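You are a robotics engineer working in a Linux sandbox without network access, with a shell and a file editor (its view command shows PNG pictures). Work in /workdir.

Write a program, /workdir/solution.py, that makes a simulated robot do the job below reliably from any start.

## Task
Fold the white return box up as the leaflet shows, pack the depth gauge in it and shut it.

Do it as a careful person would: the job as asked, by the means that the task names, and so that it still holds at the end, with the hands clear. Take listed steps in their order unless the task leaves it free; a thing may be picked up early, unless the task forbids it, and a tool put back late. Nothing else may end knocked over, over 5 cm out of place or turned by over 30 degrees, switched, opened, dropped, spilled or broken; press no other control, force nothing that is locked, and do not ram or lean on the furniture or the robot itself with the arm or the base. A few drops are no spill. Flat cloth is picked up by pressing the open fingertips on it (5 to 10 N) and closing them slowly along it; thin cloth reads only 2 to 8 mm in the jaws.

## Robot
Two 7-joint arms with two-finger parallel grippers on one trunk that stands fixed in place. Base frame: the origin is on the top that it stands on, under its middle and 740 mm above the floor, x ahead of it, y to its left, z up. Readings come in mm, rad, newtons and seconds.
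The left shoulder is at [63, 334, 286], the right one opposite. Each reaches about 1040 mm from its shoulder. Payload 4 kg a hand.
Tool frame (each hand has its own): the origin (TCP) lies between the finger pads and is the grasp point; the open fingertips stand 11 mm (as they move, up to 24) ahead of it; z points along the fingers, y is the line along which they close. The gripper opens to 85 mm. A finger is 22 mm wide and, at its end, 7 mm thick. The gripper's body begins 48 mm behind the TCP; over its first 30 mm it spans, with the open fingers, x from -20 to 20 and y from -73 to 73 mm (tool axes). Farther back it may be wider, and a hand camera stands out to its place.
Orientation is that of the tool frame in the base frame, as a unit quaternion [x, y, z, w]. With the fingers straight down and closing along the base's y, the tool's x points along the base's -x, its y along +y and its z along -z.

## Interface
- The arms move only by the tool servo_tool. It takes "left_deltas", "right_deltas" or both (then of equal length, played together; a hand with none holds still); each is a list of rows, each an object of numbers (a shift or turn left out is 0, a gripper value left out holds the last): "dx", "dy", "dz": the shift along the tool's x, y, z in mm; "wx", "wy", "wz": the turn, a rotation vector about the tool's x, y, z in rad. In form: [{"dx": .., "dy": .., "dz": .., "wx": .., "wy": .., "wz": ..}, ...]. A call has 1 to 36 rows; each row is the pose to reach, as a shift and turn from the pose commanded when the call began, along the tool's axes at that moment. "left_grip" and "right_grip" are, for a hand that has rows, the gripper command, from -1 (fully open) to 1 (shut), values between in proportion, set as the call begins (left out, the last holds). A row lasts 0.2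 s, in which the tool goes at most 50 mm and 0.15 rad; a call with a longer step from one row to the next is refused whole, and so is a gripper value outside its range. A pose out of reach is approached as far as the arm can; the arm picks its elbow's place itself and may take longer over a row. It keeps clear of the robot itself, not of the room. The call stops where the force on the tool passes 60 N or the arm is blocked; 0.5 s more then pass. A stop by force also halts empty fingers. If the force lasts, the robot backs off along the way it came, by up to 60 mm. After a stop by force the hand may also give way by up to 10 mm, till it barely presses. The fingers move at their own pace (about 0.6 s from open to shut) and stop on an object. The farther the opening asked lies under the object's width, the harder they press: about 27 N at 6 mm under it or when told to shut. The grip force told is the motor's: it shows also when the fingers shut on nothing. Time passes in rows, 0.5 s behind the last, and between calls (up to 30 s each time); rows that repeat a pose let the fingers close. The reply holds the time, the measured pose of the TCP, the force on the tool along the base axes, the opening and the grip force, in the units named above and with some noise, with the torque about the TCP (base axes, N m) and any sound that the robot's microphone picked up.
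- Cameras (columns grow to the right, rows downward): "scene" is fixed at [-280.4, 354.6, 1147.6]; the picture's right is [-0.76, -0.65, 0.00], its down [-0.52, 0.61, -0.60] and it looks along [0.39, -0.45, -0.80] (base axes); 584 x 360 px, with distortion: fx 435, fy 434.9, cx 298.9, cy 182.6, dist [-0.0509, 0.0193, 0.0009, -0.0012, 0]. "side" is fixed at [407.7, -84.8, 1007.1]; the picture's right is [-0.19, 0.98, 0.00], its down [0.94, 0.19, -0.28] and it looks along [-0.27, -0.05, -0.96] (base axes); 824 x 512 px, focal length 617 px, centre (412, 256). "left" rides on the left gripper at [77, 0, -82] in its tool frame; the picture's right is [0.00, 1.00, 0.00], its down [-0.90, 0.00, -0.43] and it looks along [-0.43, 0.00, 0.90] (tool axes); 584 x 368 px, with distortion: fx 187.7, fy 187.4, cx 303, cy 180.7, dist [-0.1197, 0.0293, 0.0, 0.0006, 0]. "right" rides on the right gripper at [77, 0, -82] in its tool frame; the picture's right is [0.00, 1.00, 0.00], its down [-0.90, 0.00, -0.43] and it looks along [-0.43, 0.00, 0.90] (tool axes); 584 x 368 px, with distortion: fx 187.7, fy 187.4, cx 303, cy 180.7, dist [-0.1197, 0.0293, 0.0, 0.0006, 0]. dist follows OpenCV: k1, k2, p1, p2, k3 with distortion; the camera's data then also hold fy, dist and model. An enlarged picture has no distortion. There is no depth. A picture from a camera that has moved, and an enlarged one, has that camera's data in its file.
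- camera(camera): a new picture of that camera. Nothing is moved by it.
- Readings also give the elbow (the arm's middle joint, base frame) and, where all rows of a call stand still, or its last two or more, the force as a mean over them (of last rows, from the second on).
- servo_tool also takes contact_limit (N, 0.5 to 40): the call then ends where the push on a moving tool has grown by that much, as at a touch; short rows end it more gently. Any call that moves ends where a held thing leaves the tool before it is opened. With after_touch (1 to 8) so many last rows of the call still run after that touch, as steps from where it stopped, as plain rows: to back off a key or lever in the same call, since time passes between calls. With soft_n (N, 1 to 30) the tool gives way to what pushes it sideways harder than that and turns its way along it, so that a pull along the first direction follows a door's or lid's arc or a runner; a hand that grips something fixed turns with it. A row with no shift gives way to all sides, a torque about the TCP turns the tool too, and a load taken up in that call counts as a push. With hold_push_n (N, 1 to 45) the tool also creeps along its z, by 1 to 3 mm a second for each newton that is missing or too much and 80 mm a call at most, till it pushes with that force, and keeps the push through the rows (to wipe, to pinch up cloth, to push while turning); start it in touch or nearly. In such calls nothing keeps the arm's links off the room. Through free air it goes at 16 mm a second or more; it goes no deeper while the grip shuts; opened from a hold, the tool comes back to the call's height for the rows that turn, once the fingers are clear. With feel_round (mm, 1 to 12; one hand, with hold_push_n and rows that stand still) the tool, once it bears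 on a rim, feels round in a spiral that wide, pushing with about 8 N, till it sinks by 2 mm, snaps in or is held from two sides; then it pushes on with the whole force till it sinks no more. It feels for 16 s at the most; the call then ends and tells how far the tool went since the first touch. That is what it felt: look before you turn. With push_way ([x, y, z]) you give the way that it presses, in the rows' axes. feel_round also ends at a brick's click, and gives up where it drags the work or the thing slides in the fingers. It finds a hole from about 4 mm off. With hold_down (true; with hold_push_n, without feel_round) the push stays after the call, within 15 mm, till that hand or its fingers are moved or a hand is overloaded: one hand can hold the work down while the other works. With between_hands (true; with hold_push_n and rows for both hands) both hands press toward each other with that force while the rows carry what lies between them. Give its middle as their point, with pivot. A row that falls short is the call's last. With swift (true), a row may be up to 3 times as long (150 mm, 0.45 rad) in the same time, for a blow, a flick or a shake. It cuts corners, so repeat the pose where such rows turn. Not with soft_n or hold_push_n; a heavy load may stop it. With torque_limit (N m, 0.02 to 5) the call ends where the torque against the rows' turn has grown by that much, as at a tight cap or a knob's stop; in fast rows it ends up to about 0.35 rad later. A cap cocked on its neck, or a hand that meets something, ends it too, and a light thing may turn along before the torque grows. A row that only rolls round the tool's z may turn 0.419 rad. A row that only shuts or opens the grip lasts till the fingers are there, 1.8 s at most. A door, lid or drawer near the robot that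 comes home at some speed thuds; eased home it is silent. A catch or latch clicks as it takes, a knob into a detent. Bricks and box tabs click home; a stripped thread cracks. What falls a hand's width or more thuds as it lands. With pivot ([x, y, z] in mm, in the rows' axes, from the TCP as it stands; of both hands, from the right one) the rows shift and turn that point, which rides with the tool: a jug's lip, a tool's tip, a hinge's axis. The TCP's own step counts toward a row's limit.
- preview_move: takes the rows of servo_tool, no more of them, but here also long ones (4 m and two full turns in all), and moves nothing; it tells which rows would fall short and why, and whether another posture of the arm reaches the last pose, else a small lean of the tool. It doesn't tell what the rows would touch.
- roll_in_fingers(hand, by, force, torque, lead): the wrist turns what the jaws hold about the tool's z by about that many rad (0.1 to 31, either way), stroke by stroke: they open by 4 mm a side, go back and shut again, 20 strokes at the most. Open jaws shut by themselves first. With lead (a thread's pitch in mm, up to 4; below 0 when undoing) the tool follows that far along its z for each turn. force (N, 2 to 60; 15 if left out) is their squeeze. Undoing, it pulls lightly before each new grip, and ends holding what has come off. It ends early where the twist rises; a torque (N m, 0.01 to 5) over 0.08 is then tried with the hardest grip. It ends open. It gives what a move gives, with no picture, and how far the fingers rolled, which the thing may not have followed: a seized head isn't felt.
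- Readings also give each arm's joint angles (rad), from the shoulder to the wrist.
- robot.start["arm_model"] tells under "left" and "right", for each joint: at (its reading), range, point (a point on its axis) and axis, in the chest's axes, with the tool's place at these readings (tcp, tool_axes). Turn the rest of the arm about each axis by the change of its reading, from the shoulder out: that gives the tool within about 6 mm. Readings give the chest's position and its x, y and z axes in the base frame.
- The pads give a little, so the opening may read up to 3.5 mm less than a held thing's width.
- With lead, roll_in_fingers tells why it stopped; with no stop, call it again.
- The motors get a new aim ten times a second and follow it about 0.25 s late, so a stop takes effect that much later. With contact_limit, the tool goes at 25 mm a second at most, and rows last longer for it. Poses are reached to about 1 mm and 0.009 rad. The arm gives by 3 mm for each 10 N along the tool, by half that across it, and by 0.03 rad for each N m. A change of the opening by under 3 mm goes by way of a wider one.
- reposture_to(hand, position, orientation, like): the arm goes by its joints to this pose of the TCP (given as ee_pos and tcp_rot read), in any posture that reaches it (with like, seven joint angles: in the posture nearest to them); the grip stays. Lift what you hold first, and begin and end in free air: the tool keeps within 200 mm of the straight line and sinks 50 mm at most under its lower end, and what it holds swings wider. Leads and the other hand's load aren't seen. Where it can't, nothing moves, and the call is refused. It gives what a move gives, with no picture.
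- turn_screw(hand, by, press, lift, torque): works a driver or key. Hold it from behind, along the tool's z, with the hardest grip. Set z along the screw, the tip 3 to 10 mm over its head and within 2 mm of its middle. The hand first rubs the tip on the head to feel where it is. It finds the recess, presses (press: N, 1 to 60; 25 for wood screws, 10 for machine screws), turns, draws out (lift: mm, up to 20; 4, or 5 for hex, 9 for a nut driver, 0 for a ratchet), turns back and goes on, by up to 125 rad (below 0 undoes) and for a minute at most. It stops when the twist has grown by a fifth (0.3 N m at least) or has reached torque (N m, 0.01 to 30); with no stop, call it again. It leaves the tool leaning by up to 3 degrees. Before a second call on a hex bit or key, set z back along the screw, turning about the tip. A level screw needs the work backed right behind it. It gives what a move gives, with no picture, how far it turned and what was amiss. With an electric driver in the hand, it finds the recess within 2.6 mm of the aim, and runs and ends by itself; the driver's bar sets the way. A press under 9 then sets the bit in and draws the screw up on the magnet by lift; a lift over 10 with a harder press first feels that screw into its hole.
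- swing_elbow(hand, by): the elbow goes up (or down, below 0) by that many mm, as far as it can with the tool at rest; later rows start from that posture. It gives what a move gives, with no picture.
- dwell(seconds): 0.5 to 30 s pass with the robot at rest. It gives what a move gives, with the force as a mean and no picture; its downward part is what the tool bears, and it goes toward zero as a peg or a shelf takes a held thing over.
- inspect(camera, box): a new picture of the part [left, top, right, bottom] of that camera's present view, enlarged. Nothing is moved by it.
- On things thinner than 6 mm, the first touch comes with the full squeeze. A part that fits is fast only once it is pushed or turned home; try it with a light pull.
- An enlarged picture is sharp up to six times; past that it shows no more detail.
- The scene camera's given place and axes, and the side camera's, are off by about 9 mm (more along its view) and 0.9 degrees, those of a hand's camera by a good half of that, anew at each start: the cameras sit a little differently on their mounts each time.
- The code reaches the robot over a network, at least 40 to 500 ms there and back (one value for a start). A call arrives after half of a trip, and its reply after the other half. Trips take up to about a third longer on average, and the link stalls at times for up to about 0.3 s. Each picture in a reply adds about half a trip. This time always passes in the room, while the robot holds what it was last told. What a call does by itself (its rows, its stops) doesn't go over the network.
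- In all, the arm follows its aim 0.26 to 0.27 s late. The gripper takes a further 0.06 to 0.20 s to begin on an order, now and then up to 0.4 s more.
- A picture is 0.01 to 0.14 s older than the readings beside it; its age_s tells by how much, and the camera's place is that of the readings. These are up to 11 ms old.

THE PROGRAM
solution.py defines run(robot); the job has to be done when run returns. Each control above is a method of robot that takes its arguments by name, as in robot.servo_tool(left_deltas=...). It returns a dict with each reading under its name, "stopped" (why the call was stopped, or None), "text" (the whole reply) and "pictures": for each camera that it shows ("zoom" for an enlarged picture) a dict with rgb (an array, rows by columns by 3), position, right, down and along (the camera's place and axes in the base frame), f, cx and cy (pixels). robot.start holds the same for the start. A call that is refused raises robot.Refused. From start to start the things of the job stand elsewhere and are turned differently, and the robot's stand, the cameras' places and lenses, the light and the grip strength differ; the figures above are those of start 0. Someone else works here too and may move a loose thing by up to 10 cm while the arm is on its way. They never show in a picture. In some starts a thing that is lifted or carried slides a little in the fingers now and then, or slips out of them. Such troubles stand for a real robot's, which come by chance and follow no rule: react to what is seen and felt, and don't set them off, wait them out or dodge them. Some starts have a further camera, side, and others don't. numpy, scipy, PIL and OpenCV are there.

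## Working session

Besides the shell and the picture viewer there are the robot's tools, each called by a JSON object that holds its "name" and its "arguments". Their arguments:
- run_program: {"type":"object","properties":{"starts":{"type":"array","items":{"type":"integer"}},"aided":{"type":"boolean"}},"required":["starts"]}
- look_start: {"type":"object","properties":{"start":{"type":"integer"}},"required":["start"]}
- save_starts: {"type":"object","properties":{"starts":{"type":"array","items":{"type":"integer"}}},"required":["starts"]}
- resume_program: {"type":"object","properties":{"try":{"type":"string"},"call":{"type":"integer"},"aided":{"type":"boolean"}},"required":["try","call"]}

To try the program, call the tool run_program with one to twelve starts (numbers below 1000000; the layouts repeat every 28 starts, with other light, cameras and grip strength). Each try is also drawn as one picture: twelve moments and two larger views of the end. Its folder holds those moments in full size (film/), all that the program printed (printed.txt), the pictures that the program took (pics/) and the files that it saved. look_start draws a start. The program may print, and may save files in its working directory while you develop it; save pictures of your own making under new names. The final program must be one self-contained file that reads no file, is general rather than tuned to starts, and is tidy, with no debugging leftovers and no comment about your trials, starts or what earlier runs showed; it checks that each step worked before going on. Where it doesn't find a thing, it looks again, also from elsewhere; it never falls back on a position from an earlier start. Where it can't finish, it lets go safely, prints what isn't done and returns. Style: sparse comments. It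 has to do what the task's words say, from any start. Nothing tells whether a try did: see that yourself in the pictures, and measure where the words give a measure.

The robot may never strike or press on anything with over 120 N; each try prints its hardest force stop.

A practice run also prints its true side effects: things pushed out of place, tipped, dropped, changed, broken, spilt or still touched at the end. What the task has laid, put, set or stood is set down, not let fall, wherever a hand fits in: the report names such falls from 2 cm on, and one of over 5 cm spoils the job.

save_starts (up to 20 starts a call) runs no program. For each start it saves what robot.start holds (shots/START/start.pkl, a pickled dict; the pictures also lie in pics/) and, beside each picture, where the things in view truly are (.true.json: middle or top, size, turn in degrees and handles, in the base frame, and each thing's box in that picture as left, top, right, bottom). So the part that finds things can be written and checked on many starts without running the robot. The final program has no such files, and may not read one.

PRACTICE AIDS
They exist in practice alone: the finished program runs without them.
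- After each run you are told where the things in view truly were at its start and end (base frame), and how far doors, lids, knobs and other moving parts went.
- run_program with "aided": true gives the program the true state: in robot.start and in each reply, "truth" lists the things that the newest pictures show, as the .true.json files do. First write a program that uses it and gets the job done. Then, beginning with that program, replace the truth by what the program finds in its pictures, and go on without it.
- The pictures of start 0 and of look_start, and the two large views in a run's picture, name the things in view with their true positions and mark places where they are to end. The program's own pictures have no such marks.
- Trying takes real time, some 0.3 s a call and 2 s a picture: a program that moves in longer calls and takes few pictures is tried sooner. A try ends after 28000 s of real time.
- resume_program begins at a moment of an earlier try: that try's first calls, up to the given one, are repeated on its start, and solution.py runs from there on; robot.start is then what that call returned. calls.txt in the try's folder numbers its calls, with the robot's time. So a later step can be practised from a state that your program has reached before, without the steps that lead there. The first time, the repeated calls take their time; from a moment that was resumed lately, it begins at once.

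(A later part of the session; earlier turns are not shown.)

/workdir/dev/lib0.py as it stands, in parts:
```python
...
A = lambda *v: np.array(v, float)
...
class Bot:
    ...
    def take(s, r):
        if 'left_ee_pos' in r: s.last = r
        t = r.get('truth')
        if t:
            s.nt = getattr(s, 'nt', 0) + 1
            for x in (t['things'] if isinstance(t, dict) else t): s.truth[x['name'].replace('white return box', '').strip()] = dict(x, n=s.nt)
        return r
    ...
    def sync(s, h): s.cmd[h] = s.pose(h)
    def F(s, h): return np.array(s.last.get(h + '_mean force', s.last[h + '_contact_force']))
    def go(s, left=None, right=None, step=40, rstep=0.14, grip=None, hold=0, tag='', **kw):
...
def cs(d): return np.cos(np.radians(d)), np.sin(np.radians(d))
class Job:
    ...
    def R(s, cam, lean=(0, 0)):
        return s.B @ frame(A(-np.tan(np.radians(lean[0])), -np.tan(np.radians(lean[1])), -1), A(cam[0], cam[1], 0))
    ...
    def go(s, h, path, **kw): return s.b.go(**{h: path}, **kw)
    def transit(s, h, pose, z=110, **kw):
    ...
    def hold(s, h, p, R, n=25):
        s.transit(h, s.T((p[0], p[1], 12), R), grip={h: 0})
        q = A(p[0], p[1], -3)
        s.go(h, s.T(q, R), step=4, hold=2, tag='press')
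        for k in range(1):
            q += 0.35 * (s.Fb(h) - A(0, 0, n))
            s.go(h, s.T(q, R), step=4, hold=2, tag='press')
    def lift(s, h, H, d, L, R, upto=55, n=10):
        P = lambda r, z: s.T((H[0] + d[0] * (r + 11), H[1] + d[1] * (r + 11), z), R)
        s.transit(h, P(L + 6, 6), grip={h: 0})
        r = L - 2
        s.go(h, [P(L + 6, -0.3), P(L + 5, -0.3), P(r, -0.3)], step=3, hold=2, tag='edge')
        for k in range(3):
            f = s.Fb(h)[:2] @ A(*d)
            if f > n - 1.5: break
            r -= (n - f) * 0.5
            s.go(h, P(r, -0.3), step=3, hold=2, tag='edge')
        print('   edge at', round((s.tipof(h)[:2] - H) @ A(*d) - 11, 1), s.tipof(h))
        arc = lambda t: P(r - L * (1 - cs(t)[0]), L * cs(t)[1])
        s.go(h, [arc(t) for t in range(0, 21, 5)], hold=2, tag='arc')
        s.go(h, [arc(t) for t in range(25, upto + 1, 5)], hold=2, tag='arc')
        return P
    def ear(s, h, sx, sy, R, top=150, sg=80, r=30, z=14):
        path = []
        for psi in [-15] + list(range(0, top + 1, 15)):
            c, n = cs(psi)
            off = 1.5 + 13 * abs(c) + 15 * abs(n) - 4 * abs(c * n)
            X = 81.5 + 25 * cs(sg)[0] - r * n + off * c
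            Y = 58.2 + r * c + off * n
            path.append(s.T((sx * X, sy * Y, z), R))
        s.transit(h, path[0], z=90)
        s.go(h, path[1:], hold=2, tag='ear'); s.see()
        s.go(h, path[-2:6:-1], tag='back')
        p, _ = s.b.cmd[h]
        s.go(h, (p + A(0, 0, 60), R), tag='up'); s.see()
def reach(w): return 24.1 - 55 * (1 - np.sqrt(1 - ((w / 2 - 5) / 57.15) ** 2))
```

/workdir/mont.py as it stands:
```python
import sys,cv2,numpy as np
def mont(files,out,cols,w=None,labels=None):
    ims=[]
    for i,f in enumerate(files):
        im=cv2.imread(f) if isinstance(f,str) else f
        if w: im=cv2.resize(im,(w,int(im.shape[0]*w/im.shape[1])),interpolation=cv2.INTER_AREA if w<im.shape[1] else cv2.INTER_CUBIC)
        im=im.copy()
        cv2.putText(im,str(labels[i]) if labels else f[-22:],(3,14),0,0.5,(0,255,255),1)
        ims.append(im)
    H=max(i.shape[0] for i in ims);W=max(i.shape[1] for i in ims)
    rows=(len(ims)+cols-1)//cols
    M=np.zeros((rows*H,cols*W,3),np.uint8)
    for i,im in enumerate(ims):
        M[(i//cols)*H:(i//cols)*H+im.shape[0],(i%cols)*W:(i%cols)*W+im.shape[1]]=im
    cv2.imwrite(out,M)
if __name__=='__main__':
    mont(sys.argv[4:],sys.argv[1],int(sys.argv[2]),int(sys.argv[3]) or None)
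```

{"name": "resume_program", "arguments": {"try": "011_start27", "call": 89, "aided": true}}

```text
start 27: the program ran to its end; ended at 234 s after 37 calls; force stops 0; side effects: return box is still touched; return box inner is still touched; picture: runs/012_start27/film.png
truly, at the start (base frame, mm): white return box middle [241.0, -110.0, 2.0], turned 81.0 degrees; depth gauge middle [244.0, 254.0, 10.0], turned 22.0 degrees; white return box inside top [240.0, -110.0, 3.0], turned 81.0 degrees; white return box inner wall middle [366.0, -131.0, 2.0], turned to -0.0 degrees (shut 90.0, open 0.0); white return box wall top middle [344.0, -127.0, 2.0], turned to -0.0 degrees (shut 90.0, open 0.0); white return box left front ear middle [306.0, -223.0, 2.0], turned to -0.0 degrees (shut 90.0, open 0.0); white return box front wall middle [321.0, -123.0, 2.0], turned to -0.0 degrees (shut 90.0, open 0.0); white return box right front ear middle [339.0, -24.0, 2.0], turned to -0.0 degrees (shut 90.0, open 0.0); white return box left side middle [225.0, -210.0, 2.0], turned to 0.0 degrees (shut 90.0, open 0.0); white return box right side middle [257.0, -10.0, 2.0], turned to 0.0 degrees (shut 90.0, open 0.0)
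truly, at the end (base frame, mm): white return box middle [296.0, -21.0, 2.0], turned 88.0 degrees; depth gauge middle [244.0, 254.0, 10.0], turned 22.0 degrees; white return box inside top [294.0, -21.0, 3.0], turned 88.0 degrees; white return box wall top middle [355.0, -23.0, 42.0], turned to 59.4 degrees (shut 90.0, open 0.0); white return box inner wall middle [335.0, -22.0, 53.0], turned to 5.6 degrees (shut 90.0, open 0.0); white return box front wall middle [358.0, -23.0, 21.0], turned to 89.0 degrees (shut 90.0, open 0.0); white return box back wall middle [215.0, -19.0, 2.0], turned to 0.2 degrees (shut 90.0, open 0.0); white return box right back ear middle [233.0, 51.0, 28.0], turned to 71.5 degrees (shut 90.0, open 0.0); white return box right front ear middle [346.0, 47.0, 29.0], turned to 114.4 degrees (shut 90.0, open 0.0); white return box left back ear middle [230.0, -91.0, 29.0], turned to 75.1 degrees (shut 90.0, open 0.0); white return box left front ear middle [342.0, -94.0, 29.0], turned to 115.3 degrees (shut 90.0, open 0.0); white return box right side middle [299.0, 69.0, 19.0], turned to 64.5 degrees (shut 90.0, open 0.0); white return box left side middle [294.0, -112.0, 19.0], turned to 62.5 degrees (shut 90.0, open 0.0); white return box lid middle [139.0, -17.0, 2.0], turned to -0.2 degrees (shut 90.0, open 0.0); white return box right lid wing middle [139.0, 75.0, 2.0], turned to 0.0 degrees (shut 90.0, open 0.0); white return box left lid wing middle [134.0, -108.0, 2.0], turned to 0.1 degrees (shut 90.0, open 0.0)
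truly, parts that move: white return box inner wall turns from 90 (shut) to 0 (open) degrees: -0 at the start, -0 to 12.4 on the way, 5.6 at the end; white return box wall top turns from 90 (shut) to 0 (open) degrees: -0 at the start, -0 to 65.6 on the way, 59.4 at the end; white return box left front ear turns from 90 (shut) to 0 (open) degrees: -0 at the start, -0 to 143 on the way, 115.3 at the end; white return box front wall turns from 90 (shut) to 0 (open) degrees: -0 at the start, -0 to 108.4 on the way, 89 at the end; white return box right front ear turns from 90 (shut) to 0 (open) degrees: -0 at the start, -0 to 144.1 on the way, 114.4 at the end; white return box left side turns from 90 (shut) to 0 (open) degrees: 0 at the start, 0 to 71.8 on the way, 62.5 at the end; white return box right side turns from 90 (shut) to 0 (open) degrees: 0 at the start, 0 to 128.5 on the way, 64.5 at the end; white return box left back ear turns from 90 (shut) to 0 (open) degrees: 75.3 at the start, 75.1 to 75.3 on the way, 75.1 at the end
0.6 -3.4 17.7] o0.0  
press   t=189.2 | r err[-2.1  1.2 10.7] 0.6d F[-2.2 -2.5 25.5] o0.0  
edge    t=197.8 | l err[1.7 1.9 0.3] 0.4d F[ 7.2 -0.1 -0.2] o0.0  
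[   1.9 -149.9   -0.1]
arc     t=200.0 | l err[-0.4  1.8  0.6] 0.3d F[ 4.3  0.2 -0.1] o0.0  
    fw=14 iw=8 lbe=75 lfe=75 ls=72 rbe=72 rfe=75 rs=73 wt=9 [296.0, -21.0, 1.0] 88.0 0
arc     t=202.5 | l err[-1.1  2.8 -0.4] 0.2d F[2.3 1.8 0.4] o0.0  
    fw=42 iw=9 lbe=75 lfe=75 ls=72 rbe=72 rfe=75 rs=73 wt=10 [296.0, -21.0, 1.0] 88.0 0
off     t=204.0 | l err[-1.9  1.2 -0.3] 0.3d F[-0.3  0.1 -0.1] o0.0  
    fw=16 lbe=75 lfe=75 ls=72 rbe=72 rfe=75 rs=73 [296.0, -21.0, 1.0] 88.0 0
wall    t=210.1 | l err[-2.1  1.6  1.2] 0.3d F[ 1.5 -0.4  3.1] o38.0  
    fw=86 iw=6 lbe=75 lfe=88 ls=70 rbe=72 rfe=88 rs=71 wt=7 [296.0, -21.0, 1.0] 88.0 0
over    t=212.4 | l err[-1.6  2.1  0.4] 0.2d F[3.4 0.2 0.6] o36.7  
    bw=2 fw=98 iw=10 lbe=75 lfe=115 ls=69 rbe=72 rfe=117 rs=70 wt=12 [296.0, -21.0, 3.0] 88.0 1
over    t=215.2 | l err[-2.   1.2  1.7] 0.2d F[1.1 0.8 5.6] o39.3  
    fw=105 iw=12 lbe=75 lfe=139 ls=65 rbe=72 rfe=141 rs=66 wt=24 [296.0, -21.0, 1.0] 88.0 0
down    t=216.6 | l err[-3.9  0.5  2.7] 0.3d F[ 0.2 -0.8  5.6] o40.3  
    fw=106 iw=12 lbe=75 lfe=139 ls=63 rbe=72 rfe=140 rs=64 wt=31 [296.0, -21.0, 1.0] 88.0 0
down    t=218.1 | l err[-2.7  0.9  2.6] 0.3d F[ 0.4 -0.5  6.8] o42.0  
    fw=104 iw=10 lbe=75 lfe=132 ls=62 rbe=72 rfe=134 rs=63 wt=38 [296.0, -21.0, 1.0] 88.0 0
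down    t=220.3 | l err[-3.   1.   2.4] 0.2d F[ 1.6 -0.1  6.4] o43.0  
    fw=108 iw=9 lbe=75 lfe=143 ls=61 rbe=72 rfe=144 rs=62 wt=42 [296.0, -21.0, 1.0] 88.0 0
sq26    t=221.8 | l err[-2.9  1.2  6.1] 0.3d F[-0.1  1.2 13.3] o39.2  
8.2 
    fw=97 iw=12 lbe=75 lfe=129 ls=60 rbe=72 rfe=129 rs=61 wt=53 [296.0, -21.0, 1.0] 88.0 0
sq18    t=223.3 | l err[-2.7  0.9  5.9] 0.2d F[-0.5  1.  11.9] o37.0  
8.6 
    fw=89 iw=12 lbe=75 lfe=123 ls=61 rbe=72 rfe=122 rs=63 wt=61 [296.0, -21.0, 1.0] 88.0 0
sq10    t=224.7 | l err[-4.5  1.   5.6] 0.3d F[-3.1  1.4 12.8] o37.0  
7.6 
    fw=86 iw=12 lbe=75 lfe=120 ls=62 rbe=72 rfe=119 rs=64 wt=64 [296.0, -21.0, 1.0] 88.0 0
sq0     t=231.0 | l err[-3.7  1.2  5.3] 0.3d F[-2.3  1.4 12.2] o37.0  
8.6 
    fw=85 iw=12 lbe=75 lfe=120 ls=62 rbe=72 rfe=119 rs=64 wt=66 [296.0, -21.0, 1.0] 88.0 0
off     t=233.4 | l err[ -7.4   1.2 -45.5] 0.5d F[0.2 0.9 5.3] o36.2 stopped in row 1 (left hand): the held thing left the tool;  
    fw=89 iw=6 lbe=75 lfe=115 ls=62 rbe=72 rfe=114 rs=64 wt=59 [296.0, -21.0, 2.0] 88.0 0
```

```bash
cd /workdir/runs/012_start27; head -4 printed.txt; sed -n '90,110p' calls.txt | tr '\n' ';'; python3 ../../mont.py ../../v/a.png 3 584 z02*.png z04*.png z05*.png z06*.png z09*.png z13*.png
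```

```text
press   t=188.0 | r err[-2.3  0.1  8.2] 0.4d F[-0.6 -3.4 17.7] o0.0  
press   t=189.2 | r err[-2.1  1.2 10.7] 0.6d F[-2.2 -2.5 25.5] o0.0  
edge    t=197.8 | l err[1.7 1.9 0.3] 0.4d F[ 7.2 -0.1 -0.2] o0.0  
[   1.9 -149.9   -0.1]
90 176.3 s servo_tool;91 182.3 s servo_tool;92 186.3 s servo_tool;93 188.0 s servo_tool;94 189.2 s servo_tool;95 197.0 s servo_tool;96 197.8 s servo_tool;97 200.0 s servo_tool;98 200.0 s camera;99 200.1 s inspect;100 202.5 s servo_tool;101 202.6 s inspect;102 204.0 s servo_tool;103 204.1 s inspect;104 205.3 s servo_tool;105 210.1 s servo_tool;106 210.1 s inspect;107 212.4 s servo_tool;108 212.4 s inspect;109 215.2 s servo_tool;110 215.2 s inspect;
```

View /workdir/v/a.png

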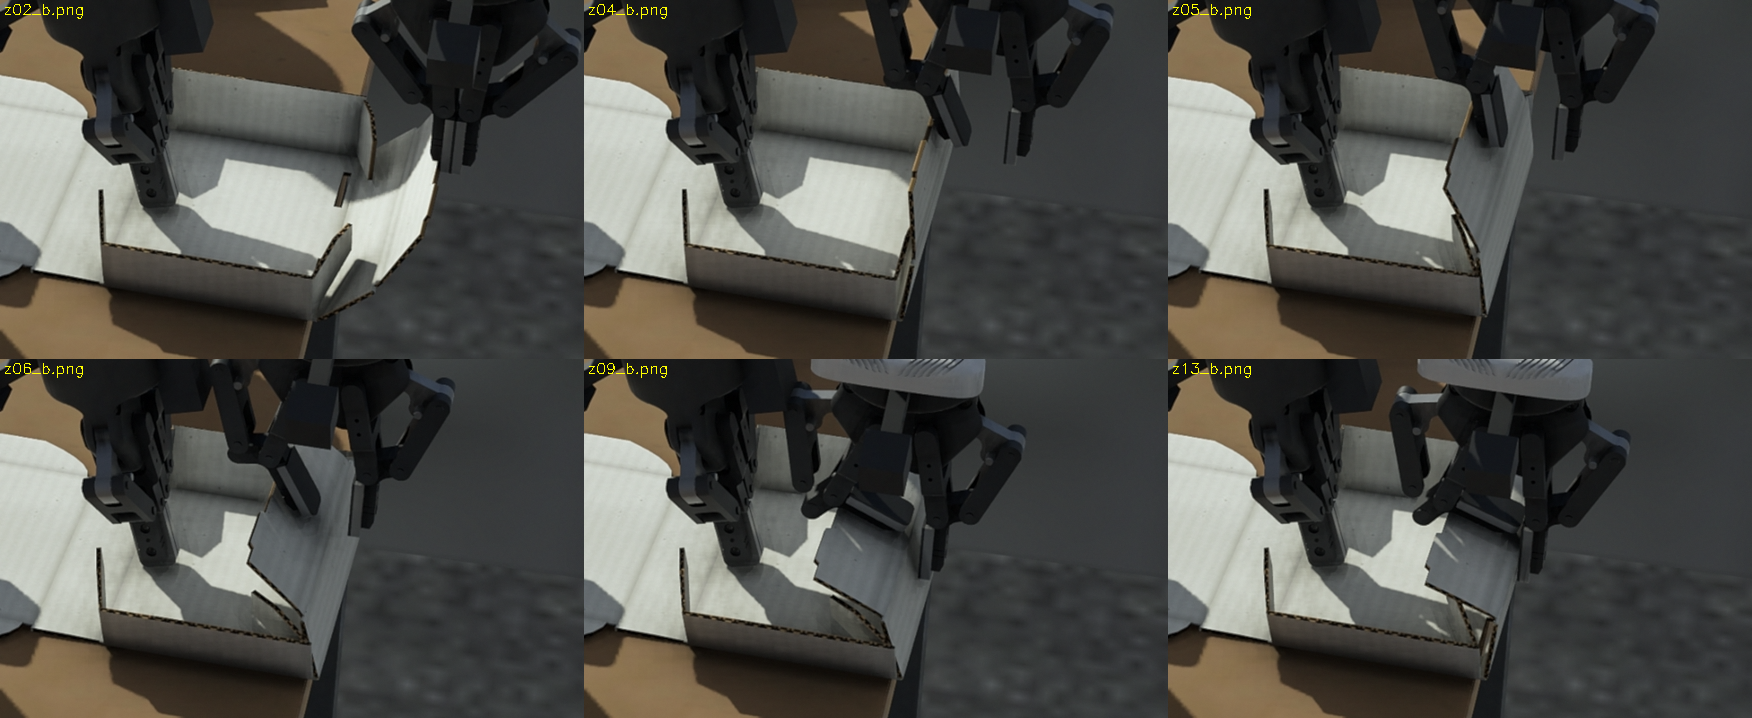

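```bash
cd /workdir; sed -n '54,68p' runs/011_start27/calls.txt | tr '\n' ';'; cat > dev/e4.py <<'E'
def run(robot):
    b = Bot(robot); j = Job(b, (296, -21), 89)
    b.go(left=(b.cmd['left'][0] + A(0, 0, 60), b.cmd['left'][1]), right=b.cmd['right'], hold=4); b.sync('left'); b.sync('right')
    j.transit('left', j.T((140, 0, 90), j.R((1, 0))))
    j.hold('right', (-45, 0), j.R((-1, 0), (-20, 0)))
    RL = j.R((1, 0))
    P = j.lift('left', A(81.5, 0), (1, 0), 39, RL)
    push = lambda t, r=30: P(r * cs(t)[0] + 1.5 * cs(t)[1], 1.5 + r * cs(t)[1] - 1.5 * cs(t)[0])
    see = lambda: j.see('side')
    j.go('left', [P(12, 30)] + [push(t) for t in range(80, 141, 10)], step=6, hold=2, tag='push'); see()
    for T in (5, 10, 15, 30, 60, 120):
        t0 = time.time()
        for k in range(max(1, T // 30)): b.take(robot.dwell(seconds=min(T, 30)))
        print(T, b.F('left'), round(time.time() - t0, 1))
        j.go('left', [push(t) for t in range(120, 59, -20)], hold=1); see()
        j.go('left', [push(t) for t in range(80, 141, 20)], hold=1)
    j.go('left', [push(t) for t in range(120, 59, -20)], hold=1)
    for k in range(4): b.take(robot.dwell(seconds=30))
    see()
E
cat dev/lib0.py dev/e4.py > solution.py
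```

```text
54 84.0 s servo_tool;55 86.1 s servo_tool;56 88.2 s servo_tool;57 90.0 s servo_tool;58 91.2 s servo_tool;59 93.4 s servo_tool;60 95.8 s servo_tool;61 96.9 s servo_tool;62 98.9 s servo_tool;63 101.3 s servo_tool;64 103.9 s servo_tool;65 103.9 s camera;66 104.0 s inspect;67 106.7 s servo_tool;68 106.7 s inspect;
```

{"name": "resume_program", "arguments": {"try": "010_start27", "call": 53, "aided": true}}

```text
start 27: the program ran to its end; ended at 493 s after 47 calls; force stops 0; side effects: return box is still touched; picture: runs/013_start27/film.png
truly, at the start (base frame, mm): white return box middle [241.0, -110.0, 2.0], turned 81.0 degrees; depth gauge middle [244.0, 254.0, 10.0], turned 22.0 degrees; white return box inside top [240.0, -110.0, 3.0], turned 81.0 degrees; white return box inner wall middle [366.0, -131.0, 2.0], turned to -0.0 degrees (shut 90.0, open 0.0); white return box wall top middle [344.0, -127.0, 2.0], turned to -0.0 degrees (shut 90.0, open 0.0); white return box left front ear middle [306.0, -223.0, 2.0], turned to -0.0 degrees (shut 90.0, open 0.0); white return box front wall middle [321.0, -123.0, 2.0], turned to -0.0 degrees (shut 90.0, open 0.0); white return box right front ear middle [339.0, -24.0, 2.0], turned to -0.0 degrees (shut 90.0, open 0.0); white return box left side middle [225.0, -210.0, 2.0], turned to 0.0 degrees (shut 90.0, open 0.0); white return box right side middle [257.0, -10.0, 2.0], turned to 0.0 degrees (shut 90.0, open 0.0)
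truly, at the end (base frame, mm): white return box middle [296.0, -21.0, 1.0], turned 89.0 degrees; depth gauge middle [244.0, 254.0, 10.0], turned 22.0 degrees; white return box left side middle [294.0, -109.0, 20.0], turned to 71.6 degrees (shut 90.0, open 0.0); white return box right side middle [298.0, 63.0, 21.0], turned to 81.8 degrees (shut 90.0, open 0.0); white return box left front ear middle [359.0, -88.0, 27.0], turned to 75.0 degrees (shut 90.0, open 0.0); white return box left back ear middle [231.0, -87.0, 27.0], turned to 74.9 degrees (shut 90.0, open 0.0); white return box right back ear middle [217.0, 65.0, 21.0], turned to -0.7 degrees (shut 90.0, open 0.0); white return box right front ear middle [380.0, 62.0, 21.0], turned to -0.7 degrees (shut 90.0, open 0.0); white return box front wall middle [377.0, -23.0, 2.0], turned to -0.1 degrees (shut 90.0, open 0.0); white return box back wall middle [215.0, -19.0, 2.0], turned to 0.2 degrees (shut 90.0, open 0.0); white return box wall top middle [400.0, -23.0, 1.0], turned to -0.0 degrees (shut 90.0, open 0.0); white return box inner wall middle [423.0, -24.0, 1.0], turned to -0.0 degrees (shut 90.0, open 0.0); white return box left lid wing middle [134.0, -109.0, 2.0], turned to 0.1 degrees (shut 90.0, open 0.0); white return box right lid wing middle [138.0, 73.0, 2.0], turned to 0.0 degrees (shut 90.0, open 0.0); white return box lid middle [139.0, -18.0, 2.0], turned to -0.2 degrees (shut 90.0, open 0.0); white return box lid flap middle [67.0, -16.0, 2.0], turned to 0.0 degrees (shut 90.0, open 0.0)
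truly, parts that move: white return box inner wall turns from 90 (shut) to 0 (open) degrees: -0 at the start, -0 to -0 on the way, -0 at the end; white return box wall top turns from 90 (shut) to 0 (open) degrees: -0 at the start, -0 to -0 on the way, -0 at the end; white return box left front ear turns from 90 (shut) to 0 (open) degrees: -0 at the start, -0 to 75.4 on the way, 75 at the end; white return box front wall turns from 90 (shut) to 0 (open) degrees: -0 at the start, -0.1 to -0 on the way, -0.1 at the end; white return box right front ear turns from 90 (shut) to 0 (open) degrees: -0 at the start, -6.7 to 0.6 on the way, -0.7 at the end; white return box left side turns from 90 (shut) to 0 (open) degrees: 0 at the start, 0 to 71.8 on the way, 71.6 at the end; white return box right side turns from 90 (shut) to 0 (open) degrees: 0 at the start, 0 to 137.4 on the way, 81.8 at the end; white return box left back ear turns from 90 (shut) to 0 (open) degrees: 75.3 at the start, 74.9 to 75.3 on the way, 74.9 at the end
press   t=90.0 | r err[0.7 1.  9. ] 0.3d F[-2.1 -5.2 28.3] o0.0  
press   t=91.2 | r err[1.5 2.7 7.9] 0.4d F[-1.3 -2.6 25.7] o0.0  
edge    t=95.8 | l err[-1.7  2.1  0.1] 0.4d F[-0.4  4.   1. ] o0.0  
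edge    t=97.1 | l err[-1.5  4.8  0.2] 0.8d F[-0.5 10.3  3.3] o0.0  
   edge at 39.1 [131.6   1.7  -0.1]
arc     t=99.1 | l err[-1.6  5.  -1.3] 0.9d F[-0.2  9.8 -1.1] o0.0  
arc     t=101.5 | l err[-0.9  2.  -0.5] 0.4d F[-0.3  5.6  3.3] o0.0  
push    t=104.1 | l err[-0.9  1.   1.7] 0.3d F[1.1 4.9 3.5] o0.0  
    lbe=75 lfe=75 ls=72 rbe=-2 rfe=-2 rs=136 [296.0, -21.0, 1.0] 89.0 0
5 [1.1 4.1 2.7] 5.7
    lbe=75 lfe=75 ls=72 rs=79 [296.0, -21.0, 1.0] 89.0 0
10 [-0.8  5.   3.1] 12.2
    lbe=75 lfe=75 ls=72 rs=82 [296.0, -21.0, 1.0] 89.0 0
15 [-0.6  4.5  3.1] 17.9
    lbe=75 lfe=75 ls=72 rs=82 [296.0, -21.0, 1.0] 89.0 0
30 [-0.5  3.8  3.4] 34.6
    lbe=75 lfe=75 ls=72 rs=82 [296.0, -22.0, 1.0] 88.0 0
60 [0.6 4.6 2.7] 71.1
    lbe=75 lfe=75 ls=72 rs=82 [296.0, -22.0, 1.0] 89.0 0
120 [-0.3  4.1  3.6] 137.4
    lbe=75 lfe=75 ls=72 rs=82 [296.0, -23.0, 1.0] 89.0 0
    lbe=75 lfe=75 ls=72 rs=82 [296.0, -21.0, 1.0] 89.0 0
```

```bash
cd /workdir; sed -n '1,9p' runs/006_start27/calls.txt | tr '\n' ';'; python3 - <<'E'
s=open('dev/lib0.py').read()
s=s.replace("def ear(s, h, sx, sy, R, top=150, sg=80, r=30, z=14):","def ear(s, h, sx, sy, R, top=150, sg=88, r=30, z=7):")
s=s.replace("for psi in [-15] + list(range(0, top + 1, 15))","for psi in list(range(-30, top + 1, 15))")
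s=s.replace("        s.go(h, path[1:], hold=2, tag='ear'); s.see()\n        s.go(h, path[-2:6:-1], tag='back')\n        p, _ = s.b.cmd[h]\n        s.go(h, (p + A(0, 0, 60), R), tag='up'); s.see()\n",
"        s.go(h, path[1:] + path[-2:-5:-1] + [s.T((sx * 45, sy * 30, 20), R), s.T((sx * 45, sy * 30, 60), R)])\n")
s=s.replace("s.go(h, s.T(q, R), step=4, hold=2, tag='press')","s.go(h, s.T(q, R), step=4, hold=2)",1)
s=s.replace("step=3, hold=2, tag='edge')","step=3, hold=2)")
open('dev/lib0.py','w').write(s)
E
cat > dev/e6.py <<'E'
def run(robot):
    b = Bot(robot); j = Job(b, (295, -17), 89)
    b.go(left=(b.cmd['left'][0] + A(0, 0, 60), b.cmd['left'][1]), right=b.cmd['right'], hold=4, grip={'left': 0}); b.sync('left'); b.sync('right')
    for sx, h, g in ((-1, 'right', 'left'), (1, 'left', 'right')):
        R = j.R((sx, 0))
        j.transit(h, j.T((sx * 150, 0, 90), R))
        j.hold(g, (-sx * 45, 0), j.R((-sx, 0), (-sx * 20, 0)))
        P = j.lift(h, A(sx * 81.5, 0), (sx, 0), 39, R)
        push = lambda t, r=30: P(r * cs(t)[0] + 1.5 * cs(t)[1], 1.5 + r * cs(t)[1] - 1.5 * cs(t)[0])
        see = lambda: j.see('side')
        j.go(h, [P(12, 30)] + [push(t) for t in range(80, 151, 10)], step=6, hold=2, tag='push'); see()
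        j.go(h, push(160), hold=2, tag='push'); see()
        j.go(h, push(168), hold=2, tag='push'); see()
        b.take(robot.dwell(seconds=5))
        j.go(h, [push(t) for t in range(150, 69, -20)], hold=1); see()
        j.ear(h, sx, -1, R); j.ear(h, sx, 1, R); see()
E
cat dev/lib0.py dev/e6.py > solution.py
```

```text
1 5.5 s servo_tool;2 7.0 s servo_tool;3 8.8 s servo_tool;4 13.8 s servo_tool;5 14.8 s servo_tool;6 14.8 s camera;7 20.2 s servo_tool;8 22.1 s servo_tool;9 23.9 s servo_tool;
```

{"name": "resume_program", "arguments": {"try": "006_start27", "call": 6, "aided": true}}

```text
start 27: the program ran to its end; ended at 116 s after 51 calls; force stops 2, the hardest at 81 N; side effects: return box is still touched; picture: runs/014_start27/film.png
truly, at the start (base frame, mm): white return box middle [241.0, -110.0, 2.0], turned 81.0 degrees; depth gauge middle [244.0, 254.0, 10.0], turned 22.0 degrees; white return box inside top [240.0, -110.0, 3.0], turned 81.0 degrees; white return box inner wall middle [366.0, -131.0, 2.0], turned to -0.0 degrees (shut 90.0, open 0.0); white return box wall top middle [344.0, -127.0, 2.0], turned to -0.0 degrees (shut 90.0, open 0.0); white return box left front ear middle [306.0, -223.0, 2.0], turned to -0.0 degrees (shut 90.0, open 0.0); white return box front wall middle [321.0, -123.0, 2.0], turned to -0.0 degrees (shut 90.0, open 0.0); white return box right front ear middle [339.0, -24.0, 2.0], turned to -0.0 degrees (shut 90.0, open 0.0); white return box left side middle [225.0, -210.0, 2.0], turned to 0.0 degrees (shut 90.0, open 0.0); white return box right side middle [257.0, -10.0, 2.0], turned to 0.0 degrees (shut 90.0, open 0.0)
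truly, at the end (base frame, mm): white return box middle [297.0, -16.0, 1.0], turned 89.0 degrees; depth gauge middle [244.0, 254.0, 10.0], turned 22.0 degrees; white return box inside top [295.0, -16.0, 3.0], turned 89.0 degrees; white return box left side middle [295.0, -101.0, 21.0], turned to 80.0 degrees (shut 90.0, open 0.0); white return box left front ear middle [362.0, -80.0, 25.0], turned to 69.7 degrees (shut 90.0, open 0.0); white return box left back ear middle [218.0, -112.0, 18.0], turned to -35.4 degrees (shut 90.0, open 0.0); white return box front wall middle [378.0, -18.0, 1.0], turned to -1.7 degrees (shut 90.0, open 0.0); white return box back wall middle [215.0, -15.0, 2.0], turned to 0.2 degrees (shut 90.0, open 0.0); white return box right side middle [299.0, 85.0, 2.0], turned to 0.6 degrees (shut 90.0, open 0.0); white return box right back ear middle [218.0, 86.0, 2.0], turned to 1.2 degrees (shut 90.0, open 0.0); white return box wall top middle [401.0, -18.0, 0.0], turned to -0.0 degrees (shut 90.0, open 0.0); white return box inner wall middle [423.0, -19.0, 0.0], turned to -0.0 degrees (shut 90.0, open 0.0); white return box right front ear middle [381.0, 83.0, 2.0], turned to 0.6 degrees (shut 90.0, open 0.0); white return box lid middle [139.0, -13.0, 2.0], turned to -0.1 degrees (shut 90.0, open 0.0); white return box right lid wing middle [139.0, 78.0, 2.0], turned to 0.0 degrees (shut 90.0, open 0.0); white return box left lid wing middle [135.0, -104.0, 2.0], turned to 0.1 degrees (shut 90.0, open 0.0)
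truly, parts that move: white return box inner wall turns from 90 (shut) to 0 (open) degrees: -0 at the start, -0 to -0 on the way, -0 at the end; white return box wall top turns from 90 (shut) to 0 (open) degrees: -0 at the start, -0 to -0 on the way, -0 at the end; white return box left front ear turns from 90 (shut) to 0 (open) degrees: -0 at the start, -73.3 to 70.1 on the way, 69.7 at the end; white return box front wall turns from 90 (shut) to 0 (open) degrees: -0 at the start, -1.8 to -0 on the way, -1.7 at the end; white return box right front ear turns from 90 (shut) to 0 (open) degrees: -0 at the start, -0 to 0.6 on the way, 0.6 at the end; white return box left side turns from 90 (shut) to 0 (open) degrees: 0 at the start, 0 to 158.9 on the way, 80 at the end; white return box right side turns from 90 (shut) to 0 (open) degrees: 0 at the start, 0 to 0.6 on the way, 0.6 at the end; white return box back wall turns from 90 (shut) to 0 (open) degrees: -0 at the start, -0 to 0.2 on the way, 0.2 at the end
press   t=34.8 | l err[ 1.6 -1.7  9.4] 0.3d F[-1.9  0.9 23.3] o0.1  
   edge at 38.7 [-131.2    0.7    0. ]
arc     t=42.7 | r err[-1.3 -4.8 -1.1] 0.9d F[ 0.5 -7.5 -2.6] o0.0  
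arc     t=45.0 | r err[-1.6 -2.4  0.9] 0.5d F[ 0.8 -7.   4.2] o0.0  
push    t=47.8 | r err[-0.7 -1.9  3.2] 0.5d F[-1.1 -7.7 10. ] o0.0  
    lbe=-14 lfe=-14 ls=142 [296.0, -16.0, 1.0] 89.0 0
push    t=49.2 | r err[-1.9 -3.2  5.1] 0.5d F[-3.4 -9.3 16.2] o0.0  
    lbe=-30 lfe=-30 ls=148 [296.0, -16.0, 1.0] 89.0 0
push    t=50.5 | r err[-1.5 -2.   4.6] 0.5d F[-3.9 -6.9 15.5] o0.0  
    lbe=-67 lfe=-67 ls=158 [296.0, -16.0, 1.0] 89.0 0
    lbe=-40 lfe=-40 ls=93 [296.0, -16.0, 1.0] 89.0 0
transit t=66.8 | r err[-0.6 -0.1 27.7] 0.6d F[-1.  -0.6  7.5] o0.0 stopped in row 8 (right hand): the force on the tool passed  
        t=67.8 | r err[-47.8 -67.3 -25.4] 1.5d F[-0.8  0.   8.2] o0.0 stopped in row 2 (right hand): the force on the tool passed  
    fw=-2 lbe=-35 lfe=70 ls=80 [296.0, -16.0, 2.0] 89.0 0
press   t=76.4 | r err[1.4 0.6 9.2] 0.3d F[-2.3 -0.  27.2] o0.0  
   edge at 21.4 [113.9  -1.7   9.3]
arc     t=87.1 | l err[ 1.  -0.9  9.8] 0.5d F[-0.1  0.6 -0. ] o0.1  
arc     t=89.5 | l err[ 0.7 -1.3 10.4] 0.5d F[-0.1 -0.   0.4] o0.1  
push    t=92.5 | l err[ 0.9 -0.9  8.9] 0.5d F[ 0.1 -0.2 -0.2] o0.1  
    fw=-2 lbe=-35 lfe=70 ls=80 [296.0, -16.0, 1.0] 89.0 0
push    t=93.8 | l err[ 0.8 -1.1 10.3] 0.5d F[-0.1 -0.2  0. ] o0.1  
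    fw=-2 lbe=-35 lfe=70 ls=80 [296.0, -16.0, 1.0] 89.0 0
push    t=95.1 | l err[ 1.4 -1.1  9.8] 0.5d F[0.1 0.3 0.1] o0.1  
    fw=-2 lbe=-35 lfe=70 ls=80 [296.0, -16.0, 1.0] 89.0 0
    fw=-2 lbe=-35 lfe=70 ls=80 [296.0, -16.0, 1.0] 89.0 0
    fw=-2 lbe=-35 lfe=70 ls=80 [297.0, -16.0, 1.0] 89.0 0
```

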